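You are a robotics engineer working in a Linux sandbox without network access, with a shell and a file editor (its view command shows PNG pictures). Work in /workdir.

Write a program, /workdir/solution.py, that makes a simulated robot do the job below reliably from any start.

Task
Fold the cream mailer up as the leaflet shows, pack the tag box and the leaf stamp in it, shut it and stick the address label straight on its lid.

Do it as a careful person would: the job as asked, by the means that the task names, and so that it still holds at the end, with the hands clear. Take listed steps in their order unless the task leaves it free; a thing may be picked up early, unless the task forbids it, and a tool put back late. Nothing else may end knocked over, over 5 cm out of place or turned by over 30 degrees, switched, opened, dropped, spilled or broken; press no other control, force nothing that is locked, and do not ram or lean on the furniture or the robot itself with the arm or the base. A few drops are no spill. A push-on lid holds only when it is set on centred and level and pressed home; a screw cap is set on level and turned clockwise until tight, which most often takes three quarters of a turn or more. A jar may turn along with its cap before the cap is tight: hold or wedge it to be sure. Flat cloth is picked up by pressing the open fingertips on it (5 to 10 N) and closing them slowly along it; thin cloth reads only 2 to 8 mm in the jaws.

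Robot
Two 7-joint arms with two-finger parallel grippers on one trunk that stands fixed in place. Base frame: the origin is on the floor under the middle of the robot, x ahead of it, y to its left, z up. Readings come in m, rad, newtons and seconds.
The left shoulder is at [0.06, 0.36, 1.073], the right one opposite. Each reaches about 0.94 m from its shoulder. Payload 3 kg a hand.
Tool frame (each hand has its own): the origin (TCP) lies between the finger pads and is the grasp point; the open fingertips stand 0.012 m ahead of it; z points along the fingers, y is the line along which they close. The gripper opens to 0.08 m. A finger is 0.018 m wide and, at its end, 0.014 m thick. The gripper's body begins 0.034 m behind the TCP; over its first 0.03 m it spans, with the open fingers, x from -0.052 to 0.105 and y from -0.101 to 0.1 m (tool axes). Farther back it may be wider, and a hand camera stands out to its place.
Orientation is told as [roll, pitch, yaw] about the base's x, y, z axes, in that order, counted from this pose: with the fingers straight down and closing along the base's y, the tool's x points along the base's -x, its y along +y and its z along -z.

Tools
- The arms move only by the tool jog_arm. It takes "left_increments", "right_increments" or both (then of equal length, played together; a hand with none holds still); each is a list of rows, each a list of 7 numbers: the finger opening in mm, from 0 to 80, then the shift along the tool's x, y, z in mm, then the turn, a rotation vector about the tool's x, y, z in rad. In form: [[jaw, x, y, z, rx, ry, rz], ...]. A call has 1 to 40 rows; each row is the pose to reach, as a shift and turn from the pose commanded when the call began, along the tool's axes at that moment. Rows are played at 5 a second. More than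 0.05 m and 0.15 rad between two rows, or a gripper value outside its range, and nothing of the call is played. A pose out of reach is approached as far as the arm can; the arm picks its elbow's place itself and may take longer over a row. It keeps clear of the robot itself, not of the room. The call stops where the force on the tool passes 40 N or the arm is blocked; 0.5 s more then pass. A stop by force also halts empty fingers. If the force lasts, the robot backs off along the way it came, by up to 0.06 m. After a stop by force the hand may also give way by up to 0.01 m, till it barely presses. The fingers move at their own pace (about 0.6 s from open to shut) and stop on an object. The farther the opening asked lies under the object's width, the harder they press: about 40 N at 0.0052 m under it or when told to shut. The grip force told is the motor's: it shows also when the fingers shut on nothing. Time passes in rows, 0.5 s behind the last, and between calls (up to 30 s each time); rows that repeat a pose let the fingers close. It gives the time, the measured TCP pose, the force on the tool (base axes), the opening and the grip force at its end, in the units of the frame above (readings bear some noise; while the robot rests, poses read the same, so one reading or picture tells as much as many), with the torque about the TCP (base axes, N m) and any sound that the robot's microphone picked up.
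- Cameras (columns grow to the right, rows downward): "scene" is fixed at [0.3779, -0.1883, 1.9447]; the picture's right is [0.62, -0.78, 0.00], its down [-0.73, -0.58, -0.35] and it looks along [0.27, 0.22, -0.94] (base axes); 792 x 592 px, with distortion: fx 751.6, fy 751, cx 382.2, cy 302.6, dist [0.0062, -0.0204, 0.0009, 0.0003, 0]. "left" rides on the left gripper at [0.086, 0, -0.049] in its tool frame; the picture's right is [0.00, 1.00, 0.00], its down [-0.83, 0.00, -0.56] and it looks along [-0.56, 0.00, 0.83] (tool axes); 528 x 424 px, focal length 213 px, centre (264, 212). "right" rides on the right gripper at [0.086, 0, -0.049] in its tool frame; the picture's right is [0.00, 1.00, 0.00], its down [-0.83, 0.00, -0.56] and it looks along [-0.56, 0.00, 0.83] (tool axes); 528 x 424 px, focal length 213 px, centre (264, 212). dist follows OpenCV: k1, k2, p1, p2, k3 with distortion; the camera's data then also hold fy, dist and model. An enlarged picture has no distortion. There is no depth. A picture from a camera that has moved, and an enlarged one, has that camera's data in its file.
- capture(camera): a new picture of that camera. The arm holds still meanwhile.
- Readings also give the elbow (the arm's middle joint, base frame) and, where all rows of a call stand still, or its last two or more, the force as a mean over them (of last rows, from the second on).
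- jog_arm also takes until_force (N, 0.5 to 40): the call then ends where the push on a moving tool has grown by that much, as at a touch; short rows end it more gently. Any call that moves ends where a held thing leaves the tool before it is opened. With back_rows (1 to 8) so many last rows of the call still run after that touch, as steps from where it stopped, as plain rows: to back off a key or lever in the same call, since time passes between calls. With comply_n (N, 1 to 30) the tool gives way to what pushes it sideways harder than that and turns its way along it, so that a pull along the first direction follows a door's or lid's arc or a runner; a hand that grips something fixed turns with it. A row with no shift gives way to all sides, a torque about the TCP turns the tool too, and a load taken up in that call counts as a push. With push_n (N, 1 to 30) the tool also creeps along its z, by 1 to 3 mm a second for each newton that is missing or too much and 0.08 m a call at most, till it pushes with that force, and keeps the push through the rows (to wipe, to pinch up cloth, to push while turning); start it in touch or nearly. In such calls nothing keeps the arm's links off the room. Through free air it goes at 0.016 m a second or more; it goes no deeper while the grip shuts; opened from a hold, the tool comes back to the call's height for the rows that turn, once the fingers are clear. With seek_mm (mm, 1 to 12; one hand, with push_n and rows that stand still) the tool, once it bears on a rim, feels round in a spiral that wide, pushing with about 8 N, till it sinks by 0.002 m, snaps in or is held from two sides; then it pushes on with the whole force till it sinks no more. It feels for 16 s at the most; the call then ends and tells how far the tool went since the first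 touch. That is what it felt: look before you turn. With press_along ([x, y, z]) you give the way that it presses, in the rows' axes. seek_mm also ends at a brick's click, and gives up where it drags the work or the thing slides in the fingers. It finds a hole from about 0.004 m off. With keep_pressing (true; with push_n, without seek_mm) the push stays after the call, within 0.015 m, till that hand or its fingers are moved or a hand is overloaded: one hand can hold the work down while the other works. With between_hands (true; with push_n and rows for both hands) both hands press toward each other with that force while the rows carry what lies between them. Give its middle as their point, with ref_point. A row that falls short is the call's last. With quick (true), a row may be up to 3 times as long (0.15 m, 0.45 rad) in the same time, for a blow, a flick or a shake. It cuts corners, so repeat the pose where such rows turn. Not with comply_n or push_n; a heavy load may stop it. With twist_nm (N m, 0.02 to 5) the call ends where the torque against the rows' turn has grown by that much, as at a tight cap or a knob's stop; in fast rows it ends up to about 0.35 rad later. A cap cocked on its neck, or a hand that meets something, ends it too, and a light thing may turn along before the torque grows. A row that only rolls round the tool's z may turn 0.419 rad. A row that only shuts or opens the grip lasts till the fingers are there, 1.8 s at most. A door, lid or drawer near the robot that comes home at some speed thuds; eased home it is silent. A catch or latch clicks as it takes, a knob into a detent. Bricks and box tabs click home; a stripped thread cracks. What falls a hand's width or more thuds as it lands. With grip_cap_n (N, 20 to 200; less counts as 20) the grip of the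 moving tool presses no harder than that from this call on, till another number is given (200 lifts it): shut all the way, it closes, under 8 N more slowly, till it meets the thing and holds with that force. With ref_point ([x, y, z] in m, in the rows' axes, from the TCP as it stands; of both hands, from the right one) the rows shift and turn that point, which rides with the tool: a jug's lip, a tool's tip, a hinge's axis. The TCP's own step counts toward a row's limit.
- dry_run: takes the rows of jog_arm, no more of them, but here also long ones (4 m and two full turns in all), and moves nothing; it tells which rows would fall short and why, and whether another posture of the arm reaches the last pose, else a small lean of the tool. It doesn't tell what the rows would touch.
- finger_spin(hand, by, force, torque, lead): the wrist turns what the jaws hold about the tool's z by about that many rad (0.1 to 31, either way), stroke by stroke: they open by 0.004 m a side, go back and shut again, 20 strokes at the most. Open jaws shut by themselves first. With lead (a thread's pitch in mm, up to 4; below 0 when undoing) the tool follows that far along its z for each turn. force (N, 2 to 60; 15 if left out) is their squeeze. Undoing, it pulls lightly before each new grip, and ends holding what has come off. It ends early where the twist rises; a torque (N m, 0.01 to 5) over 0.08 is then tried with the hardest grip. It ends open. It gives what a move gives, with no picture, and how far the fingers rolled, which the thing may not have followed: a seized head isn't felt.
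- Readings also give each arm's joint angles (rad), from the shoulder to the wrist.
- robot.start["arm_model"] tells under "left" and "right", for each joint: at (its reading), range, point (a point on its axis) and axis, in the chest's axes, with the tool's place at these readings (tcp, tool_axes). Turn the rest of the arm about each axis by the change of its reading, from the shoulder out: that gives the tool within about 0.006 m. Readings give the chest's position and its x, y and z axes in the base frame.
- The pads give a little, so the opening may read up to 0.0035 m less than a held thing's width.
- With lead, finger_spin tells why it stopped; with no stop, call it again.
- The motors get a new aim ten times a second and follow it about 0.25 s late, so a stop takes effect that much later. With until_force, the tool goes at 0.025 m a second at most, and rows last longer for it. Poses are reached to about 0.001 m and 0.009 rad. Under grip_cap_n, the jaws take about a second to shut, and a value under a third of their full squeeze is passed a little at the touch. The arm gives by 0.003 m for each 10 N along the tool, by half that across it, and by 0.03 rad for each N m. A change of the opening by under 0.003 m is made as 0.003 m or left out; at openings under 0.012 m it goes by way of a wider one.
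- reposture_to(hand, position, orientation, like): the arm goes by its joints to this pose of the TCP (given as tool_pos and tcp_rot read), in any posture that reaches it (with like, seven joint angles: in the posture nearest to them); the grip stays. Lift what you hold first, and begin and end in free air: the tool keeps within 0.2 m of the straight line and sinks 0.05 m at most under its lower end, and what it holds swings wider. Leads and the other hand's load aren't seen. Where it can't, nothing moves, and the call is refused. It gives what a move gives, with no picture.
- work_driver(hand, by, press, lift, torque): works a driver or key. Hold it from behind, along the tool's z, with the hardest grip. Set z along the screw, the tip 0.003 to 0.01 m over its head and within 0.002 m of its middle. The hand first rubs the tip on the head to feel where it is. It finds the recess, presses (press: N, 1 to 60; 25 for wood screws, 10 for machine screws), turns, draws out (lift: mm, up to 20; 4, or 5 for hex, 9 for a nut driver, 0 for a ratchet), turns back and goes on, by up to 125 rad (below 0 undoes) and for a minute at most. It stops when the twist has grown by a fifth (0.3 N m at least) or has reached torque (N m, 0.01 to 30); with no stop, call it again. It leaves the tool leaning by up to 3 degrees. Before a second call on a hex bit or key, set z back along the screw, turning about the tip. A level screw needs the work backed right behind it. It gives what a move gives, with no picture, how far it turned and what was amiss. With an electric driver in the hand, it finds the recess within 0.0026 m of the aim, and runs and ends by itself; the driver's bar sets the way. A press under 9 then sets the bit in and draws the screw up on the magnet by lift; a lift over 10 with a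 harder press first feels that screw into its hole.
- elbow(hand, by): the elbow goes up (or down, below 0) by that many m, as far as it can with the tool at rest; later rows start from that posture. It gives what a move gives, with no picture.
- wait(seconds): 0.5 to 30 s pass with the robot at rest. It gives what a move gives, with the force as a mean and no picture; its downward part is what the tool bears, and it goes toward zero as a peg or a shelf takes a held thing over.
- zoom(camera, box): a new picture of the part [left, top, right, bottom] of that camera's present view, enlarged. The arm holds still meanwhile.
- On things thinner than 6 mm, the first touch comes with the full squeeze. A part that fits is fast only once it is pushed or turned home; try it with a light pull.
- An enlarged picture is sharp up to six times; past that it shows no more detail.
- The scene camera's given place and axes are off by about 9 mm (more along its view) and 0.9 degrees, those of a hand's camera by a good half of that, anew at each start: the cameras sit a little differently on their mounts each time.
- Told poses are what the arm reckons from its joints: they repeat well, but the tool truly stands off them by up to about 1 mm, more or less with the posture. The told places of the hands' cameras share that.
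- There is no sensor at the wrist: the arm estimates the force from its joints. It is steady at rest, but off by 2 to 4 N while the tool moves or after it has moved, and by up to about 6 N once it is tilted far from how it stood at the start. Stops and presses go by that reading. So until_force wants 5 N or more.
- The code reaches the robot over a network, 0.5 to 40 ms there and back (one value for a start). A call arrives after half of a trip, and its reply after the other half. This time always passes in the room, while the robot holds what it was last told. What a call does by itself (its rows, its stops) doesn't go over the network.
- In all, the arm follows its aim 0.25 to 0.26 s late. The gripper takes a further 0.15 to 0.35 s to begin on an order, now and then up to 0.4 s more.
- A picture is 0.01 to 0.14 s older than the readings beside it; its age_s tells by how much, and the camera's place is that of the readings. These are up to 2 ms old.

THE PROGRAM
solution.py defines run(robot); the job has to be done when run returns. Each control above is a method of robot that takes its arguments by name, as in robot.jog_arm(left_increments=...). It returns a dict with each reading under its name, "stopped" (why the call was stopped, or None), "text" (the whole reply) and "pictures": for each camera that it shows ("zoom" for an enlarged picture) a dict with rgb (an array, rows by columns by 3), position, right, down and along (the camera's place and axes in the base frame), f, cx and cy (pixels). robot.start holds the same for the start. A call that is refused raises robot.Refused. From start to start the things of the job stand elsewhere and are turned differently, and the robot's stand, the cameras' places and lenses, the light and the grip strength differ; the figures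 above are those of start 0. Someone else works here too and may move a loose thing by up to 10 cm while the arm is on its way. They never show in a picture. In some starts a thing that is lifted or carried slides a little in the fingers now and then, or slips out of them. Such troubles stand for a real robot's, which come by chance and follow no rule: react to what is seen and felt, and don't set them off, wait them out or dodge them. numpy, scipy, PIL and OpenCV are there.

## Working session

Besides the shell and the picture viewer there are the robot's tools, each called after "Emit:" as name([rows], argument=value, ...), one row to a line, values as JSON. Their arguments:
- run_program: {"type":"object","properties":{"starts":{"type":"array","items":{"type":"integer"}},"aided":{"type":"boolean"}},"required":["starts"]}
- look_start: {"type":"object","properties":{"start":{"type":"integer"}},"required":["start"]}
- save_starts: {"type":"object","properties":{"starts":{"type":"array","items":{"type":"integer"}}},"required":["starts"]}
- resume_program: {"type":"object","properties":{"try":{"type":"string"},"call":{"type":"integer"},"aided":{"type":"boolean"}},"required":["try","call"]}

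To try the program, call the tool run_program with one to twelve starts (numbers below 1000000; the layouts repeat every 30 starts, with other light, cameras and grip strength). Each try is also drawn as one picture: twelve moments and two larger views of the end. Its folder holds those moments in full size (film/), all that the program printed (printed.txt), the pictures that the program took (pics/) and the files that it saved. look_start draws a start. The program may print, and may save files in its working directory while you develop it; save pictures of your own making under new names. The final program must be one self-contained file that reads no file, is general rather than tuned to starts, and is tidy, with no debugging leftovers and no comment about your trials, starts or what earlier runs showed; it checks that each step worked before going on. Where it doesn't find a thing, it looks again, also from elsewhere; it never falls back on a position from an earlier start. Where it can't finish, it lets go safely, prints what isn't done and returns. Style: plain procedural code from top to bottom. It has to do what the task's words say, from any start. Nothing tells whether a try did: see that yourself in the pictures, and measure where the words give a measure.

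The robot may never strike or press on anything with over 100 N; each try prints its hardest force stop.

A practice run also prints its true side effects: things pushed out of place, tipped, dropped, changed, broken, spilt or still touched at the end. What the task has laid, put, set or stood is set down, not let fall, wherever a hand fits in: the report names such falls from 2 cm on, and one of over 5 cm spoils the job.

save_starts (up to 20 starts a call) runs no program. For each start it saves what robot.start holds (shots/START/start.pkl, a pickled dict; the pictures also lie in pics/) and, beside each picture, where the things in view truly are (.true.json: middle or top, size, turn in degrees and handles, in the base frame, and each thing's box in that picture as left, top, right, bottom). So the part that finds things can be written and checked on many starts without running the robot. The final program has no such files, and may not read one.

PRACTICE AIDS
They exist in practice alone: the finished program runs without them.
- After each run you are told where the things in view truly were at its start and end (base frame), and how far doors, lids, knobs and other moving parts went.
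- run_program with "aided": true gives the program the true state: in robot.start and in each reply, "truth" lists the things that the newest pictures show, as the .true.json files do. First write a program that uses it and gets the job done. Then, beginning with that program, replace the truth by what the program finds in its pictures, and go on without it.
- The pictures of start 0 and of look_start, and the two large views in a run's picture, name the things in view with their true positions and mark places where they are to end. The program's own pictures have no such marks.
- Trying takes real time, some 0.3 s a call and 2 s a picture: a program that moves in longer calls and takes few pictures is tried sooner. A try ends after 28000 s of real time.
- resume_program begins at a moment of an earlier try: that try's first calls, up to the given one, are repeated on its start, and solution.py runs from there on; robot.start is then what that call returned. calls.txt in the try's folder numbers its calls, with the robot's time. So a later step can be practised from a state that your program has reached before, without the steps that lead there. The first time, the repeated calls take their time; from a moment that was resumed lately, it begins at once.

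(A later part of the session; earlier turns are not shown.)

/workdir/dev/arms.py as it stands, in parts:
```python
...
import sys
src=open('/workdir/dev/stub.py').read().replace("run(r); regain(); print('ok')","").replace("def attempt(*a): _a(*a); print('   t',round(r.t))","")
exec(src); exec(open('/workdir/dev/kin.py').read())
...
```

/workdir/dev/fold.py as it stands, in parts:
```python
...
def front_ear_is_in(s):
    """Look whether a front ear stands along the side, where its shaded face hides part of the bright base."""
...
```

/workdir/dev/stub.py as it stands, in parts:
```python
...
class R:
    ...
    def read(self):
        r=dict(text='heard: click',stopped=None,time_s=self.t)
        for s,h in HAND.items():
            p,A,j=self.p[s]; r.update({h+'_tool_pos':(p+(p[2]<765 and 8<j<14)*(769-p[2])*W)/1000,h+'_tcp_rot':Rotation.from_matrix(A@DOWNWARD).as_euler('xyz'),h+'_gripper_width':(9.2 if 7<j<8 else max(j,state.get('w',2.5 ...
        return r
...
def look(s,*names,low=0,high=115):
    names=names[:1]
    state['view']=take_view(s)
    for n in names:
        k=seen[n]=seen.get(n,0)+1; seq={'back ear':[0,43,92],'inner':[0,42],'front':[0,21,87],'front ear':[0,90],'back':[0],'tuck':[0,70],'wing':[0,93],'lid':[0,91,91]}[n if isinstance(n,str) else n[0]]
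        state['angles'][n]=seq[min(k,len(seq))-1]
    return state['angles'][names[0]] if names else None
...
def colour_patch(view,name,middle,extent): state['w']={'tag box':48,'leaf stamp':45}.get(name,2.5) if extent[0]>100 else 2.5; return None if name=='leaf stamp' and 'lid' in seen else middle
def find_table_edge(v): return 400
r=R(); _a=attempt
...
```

```bash
cd /workdir; sed -n '420,770p' dev/fold.py
```

```text
    upright = hand_axes(-U)

    def pulled(outer, inner, jaw=0.0):
        point = vec(-6, s * 93, MID)
        for angle, length in ((outer, 59), ((outer + inner) / 2, 7), (inner, 36)):
            point = on_flap(point, s * V, W, angle, length)
        return pose_at(point, hand_axes(-U, s * V, 90 - inner), jaw)

    def inner_finger(v, w, jaw, reach):
        return pose_at(vec(-6, s * v, w), upright, jaw, side=-s * V, reach=jaw / 2 + reach)

    def over(angle, radius, jaw, reach):
        _, v, w = on_flap(vec(0, 90, 60), W, -V, angle, radius, 3)
        return inner_finger(v, w, jaw, reach)

    def astride(w, jaw, v=90.5):
        return pose_at(vec(-6, s * v, w), upright, jaw)

    closing = [(a, min(70, 38 * sin(a) + 3 * abs(cos(a)) + 6 + 0.4 * (135 - a))) for a in np.linspace(90, 135, 7)]
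    travel({s: pose_at(vec(-30, s * 150, 0), upright, 70)}, 160)
    look(s)
    take_hold(s, shifted(pulled(0, 64, 70), -2 * W), 60, 'inner wall')
    move(s, *[pulled(outer, min(64 + outer, 101)) for outer in range(0, 85, 6)], speed=80)
    pause(4)
    jaws(s, 60)
    move(s, inner_finger(85, 135, 70, FINGER))
    for _ in range(2):
        move(s, inner_finger(178, 135, 70, FINGER), inner_finger(178, 82, 70, FINGER))
        move(s, *[over(a, 45 + a / 13, 70, FINGER) for a in range(0, 91, 10)], speed=80, loose=True)
        move(s, *[over(a, 38, jaw, 0) for a, jaw in closing], speed=60, loose=True)
        move(s, astride(33, 28, 83), astride(27, 20), astride(25, 16), speed=20, loose=True)
        seated = seat_tabs(s)
        move(s, astride(30, 24), astride(40, 60), astride(135, 60), speed=100, loose=True)
        if seated:
            return lock(*[(part, s) for part in ('outer', 'top', 'inner', 'front ear', 'back ear')])
    raise Trouble('a side wall does not lock')


def close_left_side():
    """Raise the back wall, and hold it up until the left side is locked round the ears."""
    raise_back_wall()
    roll_over(1)
    park(1)
    let_go(-1, 40, 70)
    park(-1)


def close_right_side():
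    """Lock the right side, then slide the finished tray to where it is packed."""
    inspect(1)
    hold_front_wall(1)
    bear_down(1, 5)
    roll_over(-1)
    lock('front', 'back')
    state['angles']['lid'] = -1.0
    state['place'] = state['packing place']
    travel({-1: pose_at(vec(-50, -330, 0), hand_axes(-U), 70)}, 190)
    bear_down(1, -4)
    carry_tray()
    park(1)


# ---------------------------------------------------------------- packing and shutting
# Each thing to be packed, and the v of its place in the tray.
GOODS = {'tag box': 28, 'leaf stamp': -30}


def make_room(place):
    """Slide the tray aside from a thing that lies too close to it for the hand."""
    lacking = 245 + local(place)[1]
    if lacking > 5:
        slide_tray(state['origin'] + lacking * V)


def pick_up(name):
    """Take a thing by its sides; close to the feeder, by its outer end and with the hand turned and leant away from it.

    Return the width held, how far from the thing's middle and the lean, or None.
    """
    (length, _), width, _, _ = THINGS[name]
    top, turned, _ = find_thing(name, make_room)
    beyond = top[0] - state['board'][0]
    along = vec(cos(turned), sin(turned), 0) * (-1 if 12 < beyond < 85 else 1)
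    back = length / 2 - 10 if abs(beyond) < 62 else 0
    lean = 18 if back and beyond + back < 55 else 0
    grip = top + 3 * W - back * along, hand_axes(-along, -along, lean), width + 26.0
    move(-1, shifted(grip, 85 * W), shifted(grip, 50 * W))
    if move(-1, grip, speed=25, until_force=15) or abs(jaws(-1, 0) - width) > 5:
        jaws(-1, 80)
        return None
    held, state['load'] = measured(-1)[2], shifted(grip, W, 0.0)
    if back:
        move(-1, shifted(state['load'], 22 * W), shifted(state['load'], 30 * W - 30 * along), speed=80, loose=True)
    return held, back, lean


def look_into_tray(v, jaw):
    travel({-1: pose_at(vec(-15, v, 150), hand_axes(-U), jaw)}, 115)
    look(-1)


def in_tray(name):
    return colour_patch(state['view'], name, state['origin'] + 20 * W, (52, 80)) is not None


def pack(name):
    """Carry a thing from the board into the tray, and see that it lies there."""
    v, (x, y, _) = GOODS[name], state['packing place']
    for _ in range(6):
        if name in state['carried']:
            see_mailer(look_into_tray, v, 80.0)
            if in_tray(name):
                return
            state['carried'].remove(name)
        grasp = pick_up(name)
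        if grasp is None:
            continue
        held, back, lean = grasp
        travel({-1: (vec(x - 15, min(y - 255, state['load'][0][1]), 0), DOWNWARD, 0.0)}, 115)
        if measured(-1)[2] < held - 5:
            state['load'] = None
            continue
        if state['place'][1] != y:
            slide_tray(state['packing place'])
        see_mailer(look_into_tray, v, 0.0)
        if measured(-1)[2] > held - 5:
            place = pose_at(vec(-back, v, 31.5 + 16 * sin(lean)), hand_axes(-U, -U, lean), depth=0.0)
            move(-1, shifted(place, 80 * W), shifted(place, 15 * W), speed=120)
            move(-1, place, speed=25, until_force=15)
        state['load'] = None
        state['carried'].add(name)
        jaws(-1, held + 7)
        move(-1, raised(state['aim'][-1], 115))
    raise Trouble(f'the {name} is not in the tray')


def fold_tuck():
    """Push the tuck flap forward and down while the right hand holds the lid."""
    axes = hand_axes(-U)

    def sweep(angle):
        return pushing(vec(61, 25, 175.3), W, -U, angle, np.interp(angle, (75, 105), (42, 33)), axes)

    for _ in range(4):
        park(-1)
        if inspect(1, 'tuck') > 55:
            return
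        hold_lid(-1, 8)
        start = shifted(sweep(0), state['frame'] @ (18 * U))
        travel({1: start}, 265)
        move(1, start)
        path = [sweep(a) for a in range(0, 116, 10)] + [sweep(115)]
        move(1, *path, speed=60, loose=True)
        pause(8)
        move(1, *path[:5:-1], raised(path[6], 265), speed=100, loose=True)
        park(1, 255)
        let_go(-1, 40, 70)
    raise Trouble('the tuck flap does not stay folded')


def fold_wing(s):
    """Sweep a wing of the upright lid round until it nearly lies on the lid, while the other hand holds the tray."""
    axes = hand_axes(s * V, s * V, 65)

    def sweep(angle):
        return pushing(vec(60 - 9 * cos(angle), s * 82.6, 122), s * V, -U, angle, 40, axes)

    travel({s: pose_at(vec(-50, s * 200, 0), hand_axes(s * V), 70)}, 170)
    hold_side_wall(-s)
    for _ in range(4):
        if inspect(s, ('wing', s)) > 86:
            return let_go(-s)
        start = shifted(sweep(0), state['frame'] @ (30 * U))
        aside = shifted(start, state['frame'] @ (s * 40 * V + 35 * W))
        move(s, pose_at(vec(-50, s * 200, 230), hand_axes(s * V, s * V, 20)))
        move(s, shifted(aside, state['frame'] @ (-70 * U + 20 * W)), aside, start)
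        path = [sweep(a) for a in (*range(0, 150, 10), 155)]
        move(s, *path, speed=60, loose=True)
        pause(11)
        move(s, *path[:7:-1], shifted(path[8], state['frame'] @ (s * 60 * V + 40 * W)), speed=100, loose=True)
        travel({s: pose_at(vec(-50, s * 200, 0), hand_axes(s * V), 70)}, 170)
    raise Trouble('a wing of the lid does not stay in')


def lid_angle():
    """Look how far the lid is shut; it is open as long as the stamp's red shows in the tray."""
    inspect(1, 'lid', low=-10, high=95)
    if in_tray('leaf stamp'):
        look(1, 'lid', low=-10, high=75)
    return state['angles']['lid']


def shut_lid():
    """Take lid and tuck flap between the fingers like a roof, lead the flap into the tray and press the lid home."""
    hinge = vec(61, 0, 60.35)

    def roof(tilt, fold, spare=0.0):
        axes = hand_axes(V, U, min(np.interp(state['origin'][0], (540, 580), (45, 37)), 53 - tilt))
        front = on_flap(on_flap(hinge, W, -U, tilt, 115), W, -U, tilt + fold, 31, MID)
        normal, back = on_flap(0, W, -U, tilt, 0, 1), axes[:, 1] * np.sign(axes[0, 1])
        jaw = (MID + spare - (front - hinge) @ normal) / (back @ normal)
        return pose_at(front + jaw / 2 * back, axes, jaw)

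    def pushed(u, w, pitch, jaw):
        return pose_at(vec(u, 0, w), hand_axes(V, U, pitch), jaw, side=U, reach=jaw / 2)

    park(-1)
    for _ in range(3):
        lid = lid_angle()
        if lid > 85:
            return
        tuck = look(1, 'tuck', low=40)
        tilt = min(lid + 15, 58)
        start = roof(lid, tuck - 20, 18)
        travel({1: start}, 250)
        move(1, start, speed=120)
        squeeze = [(lid, tuck, 12), (lid + 3, tuck + 3, 9), (tilt - 5, tuck + 8, 6)]
        squeeze += [(tilt, 87, 3), (tilt, 95, 2), (tilt, 103, 1), (tilt, 112, 0)]
        move(1, *[roof(*shape) for shape in squeeze], speed=30, loose=True)
        move(1, *[roof(angle, 112) for angle in np.linspace(tilt + 4, 72, 14)], speed=70, loose=True)
        move(1, pushed(-1, 78, -15, 53), pushed(-2, 75, -10, 56), pushed(-3, 72, -5, 62), speed=15, loose=True)
        move(1, pushed(-3, 70, -3, 70), pushed(-3, 68, -1, 79), pushed(-3, 68, -1, 79), speed=15, loose=True)
        move(1, pushed(-4, 62, 0, 79), pushed(-4, 54, 0, 79), speed=10, loose=True)
        pause(6)
        move(1, raised(state['aim'][1], 180), loose=True)
        shift_mailer(-8 * state['frame'][:, 0], 0.0)
        state['angles'].update(lid=91, tuck=88)
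    raise Trouble('the lid does not stay shut')


# ---------------------------------------------------------------- the label

def pick_label():
    """Pinch the right corner of the label where it overhangs the feeder, and peel it off; return that corner's u on the lid."""
    centre, turned, view = find_thing('label')
    deep, left = vec(cos(turned), sin(turned), 0), vec(-sin(turned), cos(turned), 0)
    beside = centre + np.array([[along * deep + across * left for across in range(-30, 31, 5)] for along in (-44, 44)])
    near, far = sample(view['colour'], project(view, beside)).mean(1) @ vec(-1, 0, 1)
    overhang = 1 if near > far else -1
    axes = hand_axes(-deep, -left, 67)
    grip = centre + 28 * overhang * deep - 28 * left + 5 * W - TIP * axes[:, 2], axes, 26.0
    away = shifted(grip, -40 * left + 12 * W)
    travel({-1: away}, 190)
    move(-1, away, shifted(grip, -18 * left + 3 * W), speed=120)
    if move(-1, grip, speed=40):
        raise Trouble('the fingers do not reach the label')
    jaws(-1, 0)
    state['load'] = shifted(grip, 3 * W, 0.0)
    move(-1, shifted(grip, 15 * W, 0.0), shifted(grip, 55 * W + 15 * overhang * deep, 0.0), speed=25, loose=True)
    return 28 * overhang


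def dab(u, v, axes):
    spot = touching(vec(u, v, 61.7), -W, axes)
    move(1, shifted(spot, 6 * W), speed=120)
    move(1, shifted(spot, -3.5 * W), shifted(spot, -3.5 * W), speed=20, loose=True)


def stick_label():
    """Lay the label's free end on the lid, press it on with the other hand, let go and press down the rest."""
    def held(v, w, jaw=0.0):
        return pose_at(vec(u, v, w), twist @ hand_axes(-U, -V, 62), jaw, depth=0.0)

    u, twist = pick_label(), np.eye(3)
    see_mailer(inspect, 1)
    hanging, presser = turn(U, -35), hand_axes(V, V, 15)
    travel({-1: held(-50, 140)}, 160)
    for _ in range(3):
        move(-1, held(-50, 140), speed=60)
        guess = state['origin'] + state['frame'] @ vec(0, -14, 115)
        centre, askew, share = fit_rectangle(take_view(1), THINGS['label'][0], guess, 0.0, 1, 15, 20, state['frame'] @ hanging)
        log('hanging', local(centre), round(askew, 1), round(share, 2))
        if share < 0.6:
            raise Trouble('the label is not in the fingers')
        if abs(askew) < 2.5 and abs(local(centre)[0]) < 4:
            break
        twist = turn(hanging[:, 2], -askew) @ twist
        u -= local(centre)[0] + 44 * sin(askew)
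    travel({1: pose_at(vec(0, 120, 130), presser)}, 160)
    move(-1, held(-50, 120), speed=100)
    move(-1, held(-50, 111), held(-54, 100), held(-57.5, 88), speed=20, loose=True)
    state['load'] = None
    move(1, pose_at(vec(0, 10, 100), presser))
    dab(0, 10, presser)
    move(-1, *[held(-58, 92, 10)] * 3, loose=True)
    move(-1, held(-84, 94, 10), speed=20, loose=True)
    move(-1, held(-150, 170, 10))
    park(-1)
    lift_off(1)
    for v in np.linspace(12, -62, 8):
        dab(0, v, hand_axes(-U, V, 10))
        move(1, shifted(state['aim'][1], 10 * W))


def check_box():
    """See that the lid is shut and the label lies straight on it, and take the hands clear."""
    lid = lid_angle()
    guess = state['origin'] + state['frame'] @ vec(0, -21, 62)
    centre, askew, share = fit_rectangle(state['view'], THINGS['label'][0], guess, 0.0, 1, 20, 20, state['frame'])
    log('laid', local(centre), round(askew, 1), round(share, 2))
    park(1)
    if lid < 85 or share < 0.6 or abs(askew) > 6 or np.linalg.norm((centre - guess)[:2]) > 15:
        raise Trouble('the label is not seen straight on a shut lid')


# ---------------------------------------------------------------- the job

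def attempt(step, *arguments):
    """Do a step; after a mishap, start it afresh, twice at the most."""
    for _ in range(2):
        try:
            return step(*arguments)
        except Trouble as trouble:
            log('!! TROUBLE', trouble)
            print(f'Starting a step afresh: {trouble}.')
            regain()
    return step(*arguments)


def run(robot):
    begin(robot)
    steps = [
        ('find the blank', survey),
        ('slide it within reach', slide_blank),
        ('calibrate the cameras on it', calibrate_cameras),
        ('measure its place again', survey),
        ('square it up', slide_blank),
        ('crease its left side', crease_side, 1),
        ('crease its right side', crease_side, -1),
        ('stand the front wall up', stand_front_wall),
        ('fold the right front ear in', fold_front_ear, -1),
        ('fold the left front ear in', fold_front_ear, 1),
        ('raise the back wall and lock the left side', close_left_side),
        ('lock the right side', close_right_side),
        ('pack the tag box', pack, 'tag box'),
        ('pack the leaf stamp', pack, 'leaf stamp'),
        ('fold the tuck flap', fold_tuck),
        ('fold the left wing', fold_wing, 1),
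        ('fold the right wing', fold_wing, -1),
        ('shut the lid', shut_lid),
        ('stick the label on', stick_label),
        ('check the box', check_box),
    ]
    try:
        while steps:
            log('==', steps[0][0])
            attempt(*steps[0][1:])
            steps.pop(0)
    except (Trouble, robot.Refused) as trouble:
        print(f'Stopped: {trouble}. Not done:', '; '.join(step[0] for step in steps))
        release()
```

```bash
cd /workdir; cat dev/motion.py; cat dev/mk.sh dev/final.py
```

```text
import re

import cv2
import numpy as np
from scipy.spatial.transform import Rotation

U, V, W = np.eye(3)
DOWNWARD = np.diag([-1.0, 1.0, -1.0])
HAND = {1: 'left', -1: 'right'}  # `s` is 1 for the left hand or side, -1 for the right
TABLE = 740.0  # lengths are in mm, angles in degrees
TIP = 12.0  # from the TCP to the fingertips
FINGER = 14.0  # a fingertip's thickness
CARD = 2.7
MID = CARD / 2
SEARCH_MIDDLE = np.array([560.0, 240.0, TABLE])

# What is known so far, chiefly: each hand's commanded pose ('aim') and camera correction ('mount'); the mailer's
# 'origin', 'frame' and crease 'angles'; the 'place' it should have; and where to put back what is carried ('load').
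state = {}


class Trouble(Exception):
    """A step that cannot be finished."""


def vec(*xyz):
    return np.array(xyz, float)


def unit(v):
    return np.asarray(v, float) / np.linalg.norm(v)


def turn(axis, degrees):
    return Rotation.from_rotvec(unit(axis) * np.radians(degrees)).as_matrix()


def cos(degrees):
    return np.cos(np.radians(degrees))


def sin(degrees):
    return np.sin(np.radians(degrees))


# ---------------------------------------------------------------- arm motion
# A pose is (TCP position, tool axes, jaw opening) in the base frame.

def begin(robot):
    state.update(robot=robot, reading=robot.start, heard='', load=None, carried=set(), locked=set())
    state.update(aim={s: measured(s) for s in HAND}, home={s: joints(s) for s in HAND})
    state.update(mount={s: np.zeros(6) for s in HAND}, calibrated=False)
    state.update({'origin': SEARCH_MIDDLE, 'frame': np.eye(3), 'angles': dict.fromkeys(PANELS, 0.0), 'table edge': 0.0})


def measured(s):
    reading, hand = state['reading'], HAND[s]
    axes = Rotation.from_euler('xyz', reading[hand + '_tcp_rot']).as_matrix() @ DOWNWARD
    jaw = float(np.clip(1000 * reading[hand + '_gripper_width'], 0, 80))
    return 1000 * np.array(reading[hand + '_tool_pos']), axes, jaw


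def force(s):
    return np.array(state['reading'][HAND[s] + '_ft_force'])


def joints(s):
    return state['reading'][HAND[s] + '_joint angles']


def call(control, **arguments):
    """Use one of the robot's controls; keep its readings and the sounds heard, and return its text."""
    state['reading'] = getattr(state['robot'], control)(**arguments)
    state['heard'] += ''.join(line for line in state['reading']['text'].splitlines() if line.startswith('heard'))
    return state['reading']['text']


def as_row(s, pose):
    origin, axes, _ = state['aim'][s]
    shift = axes.T @ (pose[0] - origin)
    spin = Rotation.from_matrix(axes.T @ pose[1]).as_rotvec()
    return [float(x) for x in (pose[2], *shift, *spin)]


def rows_through(s, poses, speed=200.0):
    """Poses five a second that lead from the present aim through the given ones; a half turn goes by the hand's own side."""
    rows, last = [], state['aim'][s]
    for pose in poses:
        spin = Rotation.from_matrix(last[1].T @ pose[1]).as_rotvec()
        if np.linalg.norm(spin) > 2.4 and s * (last[1] @ Rotation.from_rotvec(spin / 2).apply(U))[1] < -0.7:
            spin -= 2 * np.pi * unit(spin)
        count = max(np.linalg.norm(pose[0] - last[0]) / (speed / 5), np.linalg.norm(spin) / 0.14, 1)
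        count = int(np.ceil(count - 1e-6))
        for k in np.arange(1, count + 1) / count:
            rows.append((last[0] + k * (pose[0] - last[0]), last[1] @ Rotation.from_rotvec(k * spin).as_matrix(), pose[2]))
        last = pose
    return rows


def play(paths, loose=False, repeats=4, **options):
    """Play rows for one or both hands; return why the robot stopped early, or None.

    The rows go on after a jolt at the other hand, after the arms have crowded each other, and
    with `loose` after card that the fingers were only pushing has got away from them.
    """
    count = max(len(rows) for rows in paths.values())
    paths = {s: rows + rows[-1:] * (count - len(rows)) for s, rows in paths.items()}
    for first in range(0, count, 40):
        batch = {s: rows[first:first + 40] for s, rows in paths.items()}
        increments = {HAND[s] + '_increments': [as_row(s, pose) for pose in rows] for s, rows in batch.items()}
        text = call('jog_arm', **increments, **options)
        state['aim'].update({s: rows[-1] for s, rows in batch.items()})
        trace(batch)
        why = state['reading']['stopped'] or ('out of reach' if 'out of reach' in text else None)
        if why is None:
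            continue
        recover(batch)
        row, crowded = re.search(r'(?:stopped in|can:) row (\d+)', text), 'other arm' in text
        jolt = any(f'({HAND[s]} hand): the force' in text for s in HAND if s not in paths)
        if not (row and repeats and (crowded or jolt or loose and 'held thing' in why)):
            return why
        if crowded:
            for s in HAND:
                elbow_up(s)
        done = first + min(int(row.group(1)), len(next(iter(batch.values())))) - 1
        rest = {s: rows_through(s, rows[done:done + 1], 60) + rows[done + 1:] for s, rows in paths.items()}
        return play(rest, loose, repeats - 1, **options)
    return None


def recover(moved):
    """A hand that fell short aims at where it is, and after a stop both do; one that was holding the work presses again."""
    wanted = state['aim']
    state['aim'] = wanted | {s: (*measured(s)[:2], wanted[s][2]) for s in (HAND if state['reading']['stopped'] else moved)}
    for s in HAND:
        if s not in moved and np.linalg.norm(wanted[s][0] - state['aim'][s][0]) > 3 and not state.get('recovering'):
            state['recovering'] = True
            move(s, wanted[s], speed=15, loose=True, repeats=1)
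            state['recovering'] = False


def move(s, *poses, speed=200.0, **options):
    return play({s: rows_through(s, poses, speed)}, **options)


def move_both(routes, speed=200.0):
    return play({s: rows_through(s, poses, speed) for s, poses in routes.items()})


def pause(seconds):
    call('wait', seconds=seconds)


def reposture(s, pose, like):
    orientation = Rotation.from_matrix(pose[1] @ DOWNWARD).as_euler('xyz')
    try:
        call('reposture_to', hand=HAND[s], position=list(pose[0] / 1000), orientation=list(orientation), like=like)
    except state['robot'].Refused:
        return
    state['aim'][s] = (*pose[:2], state['aim'][s][2])
    trace({s: [state['aim'][s]]})


def settle(s):
    """If a hand in free air stands off its aim, tell the robot the aim outright, so that both agree on it again."""
    if np.linalg.norm(measured(s)[0] - state['aim'][s][0]) >= 1.2:
        reposture(s, state['aim'][s], joints(s))


def unwind_wrist(s):
    """If a wrist has gone over to its far side, swing it back, out beside the mailer."""
    if abs(joints(s)[4]) > 1.5:
        reposture(s, pose_at(vec(-90, s * 260, 280), hand_axes(-U)), state['home'][s])


def untwist_forearm(s):
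    """Raise the elbow till the forearm is not twisted; the wrist can then straighten without going over."""
    for _ in range(8):
        if abs(joints(s)[4]) < 0.12 or 'out of reach' in call('elbow', hand=HAND[s], by=0.012):
            return
        trace({s: [state['aim'][s]]})


def elbow_up(s):
    """Raise an elbow that has swung in toward the other arm."""
    position, axes, _ = measured(s)
    shoulder = vec(60, s * 360, 1073)
    outward = s * unit(np.cross(W, position - 207 * axes[:, 2] - shoulder))
    for _ in range(3):
        if (1000 * np.array(state['reading'][HAND[s] + '_elbow']) - shoulder) @ outward > -50:
            return
        text = call('elbow', hand=HAND[s], by=0.1)
        trace({s: [state['aim'][s]]})
        if 'out of reach' in text:
            return


def jaws(s, opening, **options):
    move(s, *[(*state['aim'][s][:2], opening)] * 2, **options)
    return measured(s)[2]


def shifted(pose, shift, jaw=None):
    return pose[0] + np.asarray(shift, float), pose[1], pose[2] if jaw is None else jaw


def raised(pose, height):
    """The pose with its TCP at least that high over the table."""
    return shifted(pose, W * max(0.0, TABLE + height - pose[0][2]))


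def travel(goals, height=150.0):
    """Take hands up to at least the given height, across, and only then down to that height over their goals."""
    routes = {}
    for s, goal in goals.items():
        level = max(height, min(state['aim'][s][0][2] - TABLE, 260))
        routes[s] = [raised(state['aim'][s], height), raised(goal, level), raised(goal, height)]
    if move_both(routes) == 'out of reach':
        for s in goals:
            unwind_wrist(s)
        move_both({s: route[-1:] for s, route in routes.items()})
    for s in goals:
        elbow_up(s)
        settle(s)


# ---------------------------------------------------------------- poses in the mailer's frame
# u runs from the front wall to the lid, v to the left, w up; the origin is under the middle of the base.

def hand_axes(camera, toward=U, lean=0.0):
    """A hand pointing down with its camera on the given side, its body then leant toward a direction."""
    upright = np.column_stack([camera, np.cross(-W, camera), -W])
    return turn(np.cross(W, toward), lean) @ upright


def pose_at(point, axes, jaw=0.0, side=None, reach=0.0, depth=TIP):
    """The pose that puts a spot of the fingers on a point.

    The spot lies `depth` ahead of the TCP and `reach` from it along the jaws, toward `side`.
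    """
    tcp = np.asarray(point, float) - depth * axes[:, 2]
    if side is not None:
        tcp = tcp - reach * axes[:, 1] * np.sign(axes[:, 1] @ side)
    return state['origin'] + state['frame'] @ tcp, state['frame'] @ axes, float(jaw)


def touching(point, push, axes, jaw=0.0):
    """The pose in which the fingertips, pushing in the given direction, just touch a point."""
    n = axes.T @ unit(push)
    rounding = 4 * vec(n[0], 0, n[2]) / max(np.hypot(n[0], n[2]), 0.2)
    corner = vec(5, FINGER + jaw / 2, 0) * np.tanh(n / 0.1) + vec(0, 0, TIP - 4) + rounding
    return pose_at(point - axes @ corner, axes, jaw, depth=0.0)


def local(point):
    return state['frame'].T @ (point - state['origin'])


def heading():
    return np.degrees(np.arctan2(state['frame'][1, 0], state['frame'][0, 0]))


def on_flap(hinge, out, up, angle, radius, behind=0.0):
    """A point of a flap that is folded by `angle`, `behind` its middle plane on the outer side."""
    return hinge + radius * (cos(angle) * out + sin(angle) * up) + behind * (sin(angle) * out - cos(angle) * up)


def pushing(hinge, out, up, angle, radius, axes):
    """The pose in which the fingertips push a flap, from its outer side, to the given angle."""
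    return touching(on_flap(hinge, out, up, angle, radius, MID), -on_flap(0, out, up, angle, 0, 1), axes)
#!/bin/bash
# usage: mk.sh            -> whole program with logging and shadow checks
#        mk.sh - <<EOF body of run() EOF
cd /workdir; { cat dev/motion.py dev/model.py dev/see.py dev/fold.py dev/kin.py dev/debug.py dev/aided.py; if [ "$1" = - ]; then echo; echo; echo "def run(robot):"; echo "    begin(robot)"; sed 's/^/    /'; fi; } > solution.py; python3 -m py_compile solution.py
import re
head = '''"""Fold a mailer, pack the tag box and the leaf stamp in it, shut it and stick the address label on its lid.

The hand cameras fit a model of the mailer's panels to their pictures, which gives its place and the angle of
each flap. One hand holds the work while the other folds. Card springs back, so a flap is folded well past
its angle, held there, and looked at again before the next step.
"""
'''
t = ''.join(open(f'/workdir/dev/{f}.py').read() for f in ('motion', 'model', 'see', 'fold'))
t = re.sub(r'(?m)^ *(log|trace)\(.*\n', '', t)
t = t.replace("""    except state['robot'].Refused:
        return
""", """    except state['robot'].Refused:
        pass
""")
open('/workdir/solution.py', 'w').write(head + t)
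```

```bash
cd /workdir; python3 - <<'E'
import re
t=open('dev/final.py').read()
a=t.index('t = t.replace("""'); b=t.index("open('/workdir/solution.py'")
open('dev/final.py','w').write(t[:a]+t[b:])
t=open('dev/stub.py').read()
t=t.replace("def find_table_edge","def front_ear_is_in(s): return look(s,('front ear',s))>80\ndef find_table_edge")
open('dev/stub.py','w').write(t)
E
cat dev/final.py | tail -4; python3 dev/stub.py | grep -v "give\|floor" | tail -50; cat v/seat.py v/seat2.py
```

```text
'''
t = ''.join(open(f'/workdir/dev/{f}.py').read() for f in ('motion', 'model', 'see', 'fold'))
t = re.sub(r'(?m)^ *(log|trace)\(.*\n', '', t)
open('/workdir/solution.py', 'w').write(head + t)
== find the blank
   t 6
== slide it within reach
   t 18
== calibrate the cameras on it
   t 47
== measure its place again
   t 53
== square it up
   t 55
== crease its left side
   t 122
== crease its right side
   t 189
== stand the front wall up
   t 258
== fold the right front ear in
   t 286
== fold the left front ear in
   t 314
== raise the back wall and lock the left side
   t 405
== lock the right side
   t 469
== pack the tag box
   t 492
== pack the leaf stamp
   t 514
== fold the tuck flap
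   t 552
== fold the left wing
   t 591
== fold the right wing
   t 631
== shut the lid
   t 660
== stick the label on
hanging [  0. -14. 115.] 0.0 1.0
   t 721
== check the box
laid [  0. -21.  62.] 0.0 1.0
   t 727
ok
361 2b67011f832d2705a1e28dc4aec3dcaa
import glob,re
for d in sorted(glob.glob('runs/06[37]_*')+glob.glob('runs/07[26]_*')):
    try: T=open(d+'/log.txt').read()
    except: continue
    out=d[5:]
    for a,b,S in (('== raise the back','== lock the right','L'),('== lock the right','== pack the tag','R')):
        if a not in T or b not in T: continue
        part=T[T.index(a):T.index(b)]
        h=re.findall(rf'# hold d\[(.*?)\] dyaw (\S+).* {S}i=(\d+) {S}o=90 {S}t=(\d+)',part)
        out+=f' | {S} '+' '.join(f'{x[2]}' for x in h if int(x[3])<85)+(f' d[{h[0][0]}] {h[0][1]}' if h else '')
    print(out)
import glob,re,numpy as np
rows=[]
for d in sorted(glob.glob('runs/06[37]_*')+glob.glob('runs/07[26]_*')):
    try: T=open(d+'/log.txt').read()
    except: continue
    for a,b,S,s in (('== raise the back','== lock the right','L',1),('== lock the right','== pack the tag','R',-1)):
        if a not in T or b not in T: continue
        part=T[T.index(a):T.index(b)].split('\n'); n=0; seg=[]
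        for l in part:
            m=re.match(rf'# hold .* {S}i=(\d+) {S}o=90 {S}t=(\d+)',l)
            if not m: seg.append(l); continue
            click=any('click' in x for x in seg); last=None
            for x in seg:
                g=re.match(rf'  t\d+ {S}\[(.*?)\](?: e\[(.*?)\])?(?: ea\S+)? F\[(.*?)\] j([\d.]+)',x)
                if g and float(g.group(3).split()[2])>18:
                    last=[float(v) for v in g.group(2).split()],[float(v) for v in g.group(3).split()],float(g.group(4))
                    if 'click' in x: break
            if last: rows.append((s,n,click,s*last[0][1],last[1][0],s*last[1][1],last[1][2],last[2]))
            n+=1; seg=[]
            if click: break
r=np.array(rows,float); np.set_printoptions(precision=1,suppress=True,linewidth=160)
for s in (1,-1):
    print('side',s)
    for k in range(3):
        for c in (0,1):
            m=(r[:,0]==s)&(r[:,1]%6==2*k)&(r[:,2]==c)
            if m.any(): print('  guiding',(9.4,9.0,9.7)[k],'click',c,'n',m.sum(),'e_out,Fu,F_out,Fz,j',r[m,3:].mean(0),'sd',r[m,3:].std(0))
    print('  clicks at open jaw',((r[:,0]==s)&(r[:,1]%2==1)&(r[:,2]==1)).sum())
    m=(r[:,0]==s)&(r[:,1]%2==0)&(r[:,1]>0)
    for lo,hi in ((-30,-6),(-6,-3),(-3,0),(0,3),(3,6),(6,9),(9,30)):
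        q=m&(r[:,5]>=lo)&(r[:,5]<hi)
        if q.any(): print('  later presses F_out',lo,hi,'n',q.sum(),'clicks',r[q,2].sum(), 'j of misses', r[q&(r[:,2]==0),7])
```

```bash
cd /workdir; cat dev/model.py dev/see.py
```

```text
# ---------------------------------------------------------------- the mailer's panels
# Each panel: its parent, a point of its crease, the way it points when flat, and its outline (u, v).

def mirrored(half):
    return half + [(u, -v) for u, v in reversed(half)]


def mailer_panels():
    panels = {
        'base': (None, None, None, mirrored([(-59, 93), (59, 93)])),
        'front': ('base', (-59, 0), -U, mirrored([(-108, 0), (-110, 7.5), (-118.3, 11), (-118.3, 90), (-59, 90)])),
        'back': ('base', (59, 0), U, mirrored([(59, 90), (118, 90)])),
        'lid': ('back', (118, 0), U, mirrored([(118, 82.6), (233, 82.6)])),
        'tuck': ('lid', (233, 0), U, mirrored([(233, 77.6), (268, 77.6), (280.7, 72.3), (286, 59.6)])),
    }
    ear = [(62.5, 90), (116.5, 90), (114.5, 120.5), (100.5, 145.5), (66, 145.5), (62.8, 142)]
    wing = [(120.5, 82.6), (226.5, 82.6), (219, 111), (208.5, 132.4), (170, 132.4), (147.7, 119.8), (133, 107), (124.5, 94)]
    inner = [(-56.2, 159), (-53.5, 217), (53.5, 217), (56.2, 159)]
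    for s in HAND:
        panels['front ear', s] = 'front', (0, s * 90), s * V, [(-u, s * v) for u, v in ear]
        panels['back ear', s] = 'back', (0, s * 90), s * V, [(u, s * v) for u, v in ear]
        panels['wing', s] = 'lid', (0, s * 82.6), s * V, [(u, s * v) for u, v in wing]
        panels['outer', s] = 'base', (0, s * 93), s * V, [(-60.6, s * 93), (-60.6, s * 152), (60.6, s * 152), (60.6, s * 93)]
        panels['top', s] = ('outer', s), (0, s * 152), s * V, [(-56, s * 152), (-56, s * 159), (56, s * 159), (56, s * 152)]
        panels['inner', s] = ('top', s), (0, s * 159), s * V, [(u, s * v) for u, v in inner]
    return panels


def rectangle(length, width, centre=(0, 0)):
    return np.array([(-1, -1), (1, -1), (1, 1), (-1, 1)]) * vec(length, width) / 2 + centre


def along_outline(corners, spacing, hole=False):
    """Points spread along an outline and its direction at each, running with the material on the left."""
    corners = np.array([(u, v, 0.0) for u, v in corners])
    if (np.cross(corners, np.roll(corners, -1, 0))[:, 2].sum() < 0) != hole:
        corners = corners[::-1]
    points, tangents = [], []
    for a, b in zip(corners, np.roll(corners, -1, 0)):
        count = int(np.linalg.norm(b - a) / spacing + 0.3)
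        points += [a + (b - a) * (k + 0.5) / count for k in range(count)]
        tangents += [unit(b - a)] * count if count else []
    return np.array(points), np.array(tangents)


def blank_map():
    """The flat blank at half a millimetre a cell, each cell holding its panel's number, or -1."""
    cells = np.full((1200, 1200), -1, np.int32)
    for number, panel in enumerate(PANELS.values()):
        cv2.fillPoly(cells, [np.round(32 * (np.array(panel[3])[:, ::-1] + 300)).astype(np.int32)], number, shift=4)
    return cells


def panel_at(flat_points):
    cell = np.clip(np.round(2 * (flat_points[:, :2] + 300)), 0, 1199).astype(int)
    return BLANK[cell[:, 0], cell[:, 1]]


def blank_edges():
    """Points on all outlines and slots: place, direction, panel, and the flap whose crease it is (or -1)."""
    outlines = [along_outline(panel[3], 5) for panel in PANELS.values()]
    owners = list(range(len(PANELS))) + [0] * 4
    outlines += [along_outline(rectangle(25, 4.5, centre), 5, hole=True) for centre in rectangle(63, 174.5)]
    points, tangents = (np.vstack(part) for part in zip(*outlines))
    owner = np.repeat(owners, [len(part) for part, _ in outlines])
    beyond = panel_at(points + 0.8 * np.cross(tangents, W))
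    return points, tangents, owner, np.where((beyond < 0) | (beyond == owner), -1, np.maximum(owner, beyond))


def panel_poses(origin, frame, angles):
    """For each panel, the turn and the shift that take points of the flat blank into the room."""
    poses = {None: (frame, origin)}
    for name, (parent, crease, out, _) in PANELS.items():
        spin, shift = poses[parent]
        if angles.get(name):
            pivot, fold = vec(*crease, MID), turn(np.cross(out, W), angles[name])
            spin, shift = spin @ fold, shift + spin @ (pivot - fold @ pivot)
        poses[name] = spin, shift
    return (np.array(part) for part in zip(*(poses[name] for name in PANELS)))


def mailer_edges(eye, origin, frame, angles):
    """The edges of the faces turned to a camera: points, directions, and 1 where the face is the brighter side."""
    points, tangents, owner, crease = EDGES
    spins, shifts = panel_poses(origin, frame, angles)
    eyes = np.einsum('pij,pi->pj', spins, eye - shifts)[owner]
    side, outward = np.sign(eyes[:, 2] - MID)[:, None], np.cross(tangents, W)
    bend = np.array([angles.get(name, 0.0) for name in PANELS] + [0.0])[crease][:, None]
    flat = points + MID * (1 + side) * W - MID * side * sin(bend) * outward
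    cut_shows, upward = ((eyes - points) * outward).sum(1) > 0, side[:, 0] * spins[owner, 2, 2]
    brighter = (crease < 0) & (upward > np.where(cut_shows, 0.4, 0.9))
    places = np.einsum('nij,nj->ni', spins[owner], flat) + shifts[owner]
    return places, np.einsum('nij,nj->ni', spins[owner], side * tangents), 1.0 * brighter


def edges_in_sight(eye, points, origin, frame, angles):
    """Which of the mailer's edges show: no other panel hides them, and they are no flat crease."""
    _, _, owner, crease = EDGES
    shows = np.array([angles.get(name, 0.0) for name in PANELS] + [90.0])[crease] > 55
    for number, (spin, shift) in enumerate(zip(*panel_poses(origin, frame, angles))):
        near, far = (points - shift) @ spin - MID * W, (eye - shift) @ spin - MID * W
        part = near[:, 2] / (near[:, 2] - far[2] + 1e-9)
        shows &= (owner == number) | (part <= 0) | (part > 1) | (panel_at(near + part[:, None] * (far - near)) != number)
    return shows


PANELS = mailer_panels()
BLANK = blank_map()
EDGES = blank_edges()


# ---------------------------------------------------------------- finding edges in pictures
# Edges are (points, directions, signs); the sign is 1 where the left side is the brighter, -1 the darker, else 0.

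def as_view(s, picture):
    """A picture's camera, its colours, and the slopes of its brightness and hue at three degrees of blur."""
    axes = np.column_stack([picture[name] for name in ('right', 'down', 'along')])
    colour = np.log(picture['rgb'].astype(np.float32) + 12)
    shades = np.dstack([colour.mean(2), 1.5 * (colour[..., 2] - colour[..., 0])])
    slopes = {}
    for blur in (0.8, 1.6, 3.0):
        smooth = cv2.GaussianBlur(shades, (0, 0), blur)
        slopes[blur] = 2.5 * (blur + 0.3) * np.dstack(np.gradient(smooth, axis=(1, 0)))
    view = dict(hand=s, colour=colour, slopes=slopes, told=(1000 * np.array(picture['position']), axes))
    view.update(f=picture['f'], centre=vec(picture['cx'], picture['cy']))
    view['last row'] = picture['cy'] + picture['f'] * (-0.12 if s == -1 and state['load'] else 0.25)
    return mounted(view, state['mount'][s])


def take_view(s):
    return as_view(s, state['robot'].capture(camera=HAND[s])['pictures'][HAND[s]])


def mounted(view, mount):
    """The view with its camera shifted (mm) and turned (degrees) from the told place, in its own axes."""
    position, axes = view['told']
    return dict(view, eye=position + axes @ mount[:3], axes=axes @ Rotation.from_rotvec(np.radians(mount[3:])).as_matrix())


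def project(view, points):
    seen = (points - view['eye']) @ view['axes']
    return view['centre'] + view['f'] * seen[..., :2] / np.maximum(seen[..., 2:], 1.0)


def in_picture(view, pixels):
    """Pixels inside the picture and above the rows that the hand's own fingers, or its load, fill."""
    return (pixels.min(-1) > 3) & (pixels[..., 0] < view['colour'].shape[1] - 4) & (pixels[..., 1] < view['last row'])


def sample(image, pixels):
    pixels = pixels.astype(np.float32)
    return cv2.remap(image, pixels[..., 0], pixels[..., 1], cv2.INTER_LINEAR)


def edge_pixels(view, points, tangents):
    """Where edges show in a picture, and their outward normals there."""
    pixels = project(view, points)
    step = project(view, points + tangents) - pixels
    return pixels, step[..., ::-1] * vec(-1, 1) / (np.linalg.norm(step, axis=-1, keepdims=True) + 1e-9)


def contrast(view, pixels, normals, signs, blur):
    """How strongly the picture changes across an edge, less what it changes along it."""
    slopes = sample(view['slopes'][blur], pixels)
    across = -slopes[..., :2] * normals[..., :1] - slopes[..., 2:] * normals[..., 1:]
    along = slopes[..., :2] * normals[..., 1:] - slopes[..., 2:] * normals[..., :1]
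    strength = np.where(signs == 0, np.hypot(across[..., 0], across[..., 1]), signs * (across[..., 0] + 0.7 * across[..., 1]))
    return np.maximum(strength - np.hypot(along[..., 0], along[..., 1]), 0.0)


def support(view, points, tangents, signs, blur):
    """For each edge point, about 0.6 on a clear edge, -0.3 on a plain surface and 0 out of sight."""
    pixels, normals = edge_pixels(view, points, tangents)
    strength = contrast(view, pixels, normals, signs, blur)
    return in_picture(view, pixels) * (strength / (strength + 0.12) - 0.3)


def best_place(sights, pivot, reach, step, swing, blur):
    """Try shifts over the table and turns about a pivot; return those with which the edges fit their views best."""
    offsets = [np.arange(-r, r + step / 2, step) for r in np.broadcast_to(reach, 2)]
    shifts = np.stack(np.meshgrid(*offsets, [0.0]), -1).reshape(-1, 1, 3)
    best = -np.inf, None, None
    for angle in np.linspace(-swing, swing, 2 * int(swing / (0.6 * step)) + 1):
        spin = turn(W, angle)
        scores = sum(support(view, (points - pivot) @ spin.T + pivot + shifts, tangents @ spin.T, signs, blur).sum(1)
                     for view, (points, tangents, signs) in sights)
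        if scores.max() > best[0]:
            best = scores.max(), shifts[scores.argmax(), 0], angle
    return best[1:]


def refine(sights_for, spread, reaches=(4.0, 3.0, 2.0, 2.0, 1.5)):
    """Find the values with which the model's edges lie on the pictures' edges; also return the share that do.

    sights_for(values) gives (view, edges) pairs, and `spread` tells how far from zero each value is expected.
    """
    spread, values = np.asarray(spread, float), np.zeros(len(spread))
    for reach in reaches:
        nudged = [sights_for(values + 0.02 * row) for row in np.diag(spread)]
        offsets, slopes, gaps, weights = np.arange(-reach, reach + 0.1, 0.25), [], [], []
        for k, (view, (points, tangents, signs)) in enumerate(sights_for(values)):
            pixels, normals = edge_pixels(view, points, tangents)
            seen = in_picture(view, pixels)
            strength = contrast(view, pixels + offsets[:, None, None] * normals, normals, signs, 0.8)
            peak = (strength * np.exp(-(offsets[:, None] / (2 * reach)) ** 2)).argmax(0)
            clear = (peak > 0) & (peak < len(offsets) - 1) & (strength.max(0) > 0.06)
            steps = np.array([project(other[k][0], other[k][1][0]) - pixels for other in nudged])
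            slopes.append((steps * normals).sum(2).T[seen] / 0.02)
            gaps.append(offsets[peak][seen])
            weights.append((clear * strength.max(0) / (strength.max(0) + 0.12))[seen])
        slopes, gaps, weights = np.vstack(slopes), np.hstack(gaps), np.hstack(weights)
        change = np.zeros(len(spread))
        for _ in range(6):
            trust = 0.3 * weights / (1 + ((gaps - slopes @ change) / (0.35 * reach)) ** 2)
            change = np.linalg.solve(slopes.T * trust @ slopes + np.eye(len(spread)), slopes.T @ (trust * gaps) - values / spread)
        values = values + change * spread
    return values, ((weights > 0) & (np.abs(gaps) < 1.3)).sum() / max(len(gaps), 20)


# ---------------------------------------------------------------- finding the mailer

def mailer_sight(view, origin, frame, angles, shows=None):
    edges = mailer_edges(view['eye'], origin, frame, angles)
    if shows is None:
        shows = edges_in_sight(view['eye'], edges[0], origin, frame, angles)
    return view, [part[shows] for part in edges]


def shown_edges(view):
    pose = state['origin'], state['frame'], state['angles']
    return edges_in_sight(view['eye'], mailer_edges(view['eye'], *pose)[0], *pose)


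def shift_mailer(shift, angle):
    state.update(origin=state['origin'] + shift, frame=turn(W, angle) @ state['frame'])


def search_mailer(views, reach, step, swing, blur, without=()):
    """Search the table around the present estimate, leaving out the flaps whose angle is in doubt."""
    known = ~np.isin(EDGES[2], [number for number, name in enumerate(PANELS) if name in without or PANELS[name][0] in without])
    known &= np.arange(len(known)) % max(1, round(step / 1.5)) == 0
    sights = [mailer_sight(view, state['origin'], state['frame'], state['angles'], shown_edges(view) & known) for view in views]
    shift_mailer(*best_place(sights, state['origin'], reach, step, swing, blur))


def search_angle(view, name, low, high):
    def score(angle):
        points, tangents, signs = mailer_sight(view, state['origin'], state['frame'], {**state['angles'], name: angle})[1]
        return support(view, points[None], tangents, signs, 0.8).sum()

    state['angles'][name] = float(max(range(low, high + 1), key=score))


def refine_mailer(views, calibrate=False, **options):
    """Fit the mailer's place and bent creases to one hand's views, and if asked its camera's mount; return the share that fits."""
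    s = views[0]['hand']
    bent = [name for name, angle in state['angles'].items() if angle and name not in state['locked']]
    shows = [shown_edges(mounted(view, state['mount'][s])) for view in views]

    def unpacked(values):
        angles = state['angles'] | {name: state['angles'][name] + change for name, change in zip(bent, values[3:])}
        mount = state['mount'][s] + (values[-6:] if calibrate else 0.0)
        return mount, state['origin'] + vec(*values[:2], 0), turn(W, values[2]) @ state['frame'], angles

    def sights(values):
        mount, *pose = unpacked(values)
        return [mailer_sight(mounted(view, mount), *pose, shown) for view, shown in zip(views, shows)]

    values, share = refine(sights, [4, 4, 2] + [2] * len(bent) + [6, 6, 9, 0.6, 0.6, 0.6] * calibrate, **options)
    state['mount'][s], state['origin'], state['frame'], state['angles'] = unpacked(values)
    return share


def estimate():
    return dict(origin=state['origin'], frame=state['frame'], angles=dict(state['angles']), mount=dict(state['mount']))


def fit_mailer(view, searches, names=(), low=0, high=115):
    """Fit the mailer and the named flaps after each of several searches, keep the best fit and return how good it is."""
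    before, fits = estimate(), []
    for search in searches:
        state.update(before)
        state.update(estimate())
        search_mailer([view], *search, without=names)
        for name in names:
            search_angle(view, name, low, high)
        search_mailer([view], 7.5, 1.5, 4, 1.6)
        share = max(refine_mailer([view], calibrate=not state['calibrated']) for _ in range(2))
        fits.append((share, estimate()))
        if share > 0.85:
            break
    share, best = max(fits, key=lambda fit: fit[0] - min(0.08, 0.006 * np.linalg.norm(fit[1]['origin'] - before['origin'])))
    state.update(best)
    return share


def look(s, *names, **limits):
    """Update the mailer's place from a hand's picture, and the angles of the named flaps; return the first of these."""
    state['view'], before = take_view(s), estimate()
    share = fit_mailer(state['view'], [(15, 1.5, 6, 1.6), (3, 1.5, 1, 1.6), (110, 6, 30, 3.0)], names, **limits)
    moved = np.linalg.norm(state['origin'] - before['origin'])
    if share < 0.62:
        state.update(before)
    if share < 0.62 or moved > 25:
        raise Trouble('the mailer is not where it was')
    return state['angles'][names[0]] if names else None


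def find_mailer(view, reach=120, swing=45):
    """Search widely for the mailer in a picture from high up; while it lies flat, the camera's mount is fitted too."""
    before = estimate()
    if fit_mailer(view, [(reach, 6, swing, 3.0), (15, 1.5, 6, 1.6)]) > 0.77:
        return True
    state.update(before)
    return False


# ---------------------------------------------------------------- finding the other things
# Each thing: the size of its pale top, its width and height, and a test of its colour (logs of red, green, blue).
THINGS = {
    'tag box': ((83.5, 41.5), 48, 17, lambda r, g, b: (g - b > 0.35) & (g - r > 0.05) | (g - b > 0.8) & (r - g < 0.3)),
    'leaf stamp': ((45, 45), 45, 18, lambda r, g, b: r - g > 0.5),
    'label': ((66, 84), 66, 75, lambda r, g, b: (np.abs(r - b) < 0.2) & (g > np.median(g) + 0.35)),
}
BOARD_SIZE, BOARD_TOP = (320, 200), TABLE + 9


def fit_rectangle(view, size, centre, turned, sign, reach, swing, plane=np.eye(3)):
    """Find a rectangle near a guess; return its centre, its turn within its plane and how well it fits."""
    corners, tangents = along_outline(rectangle(*size), max(size) / 30)

    def sights(values):
        spin = plane @ turn(W, turned + values[3])
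        return [(view, (centre + values[:3] + corners @ spin.T, tangents @ spin.T, np.full(len(corners), sign)))]

    step, blur = (2.5, 1.6) if reach < 60 else (5, 3.0)
    shift, angle = best_place(sights(np.zeros(4)), centre, reach, step, swing, blur)
    centre, turned = centre + shift, turned + angle
    values, share = refine(sights, [5, 5, 4, 3])
    return centre + values[:3], turned + values[3], share


def colour_patch(view, name, middle, extent):
    """The middle of the largest patch of a thing's colour within a level rectangle, or None."""
    cells = np.stack(np.meshgrid(*(np.arange(-e, e, 1.5) for e in extent), [0.0]), -1)[:, :, 0] + middle
    pixels = project(view, cells)
    mask = THINGS[name][3](*np.moveaxis(sample(view['colour'], pixels), -1, 0)) & in_picture(view, pixels)
    _, patches = cv2.connectedComponents(cv2.dilate(mask.astype(np.uint8), np.ones((7, 7), np.uint8)))
    sizes = np.bincount(patches[mask], minlength=1)
    if sizes.max() < 50:
        return None
    found = cells[mask & (patches == sizes.argmax())]
    return (found.min(0) + found.max(0)) / 2


def view_down_on(point, height):
    """A picture from the right hand's camera, held over a point, or short of it where the arm is stretched."""
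    ahead, lean = (np.interp(point[0], (620, 760), span) for span in ((76, 20), (10, -5)))
    goal = point + vec(ahead, 0, height - 60), hand_axes(-U, U, lean), 80.0
    travel({-1: goal}, 255)
    move(-1, goal)
    return take_view(-1)


def find_thing(name, make_room=None):
    """Look for a thing on the board, then beside it; return the middle of its top, its heading and the picture.

    make_room(place) is called before the hand comes down for the closer look.
    """
    size, _, height, _ = THINGS[name]
    board, mailer = (vec(*state[key][:2], BOARD_TOP + height) for key in ('board', 'origin'))
    for number, spot in enumerate((board - 50 * U, board + 50 * U, mailer - vec(15, 200, 0), board - vec(30, 100, 0))):
        extent = (150, 90) if name == 'label' and number < 2 else (200, min(180, mailer[1] - 97 - spot[1]))
        guess = colour_patch(view_down_on(spot, 300 - height), name, spot, extent)
        if guess is None:
            continue
        if make_room:
            make_room(guess)
        view = view_down_on(guess - 15 * U, 200 - height)
        top, turned, share = fit_rectangle(view, size, guess, 0.0, 1, 42, 45 if size[0] == size[1] else 90)
        if share > 0.66:
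            level = BOARD_TOP if top[2] - height > BOARD_TOP - 6 else TABLE
            return vec(*top[:2], level + height), turned, view
    raise Trouble(f'the {name} is not to be seen')


def find_table_edge(views):
    """The x of the table's near edge, between the robot and the blank."""
    points = np.array([(state['origin'][0] - 190, y, TABLE) for y in range(-300, 600, 8)])
    edges = points, np.tile(-V, (len(points), 1)), np.ones(len(points))
    shift, _ = best_place([(view, edges) for view in views], points.mean(0), (110, 0), 2, 2, 1.6)
    return points[0, 0] + shift[0]
```

```bash
cd /workdir; dev/mk.sh; sed -i "s/07\[26\]/07[267]/" v/seat.py v/seat2.py
```

```text
(no output)
```

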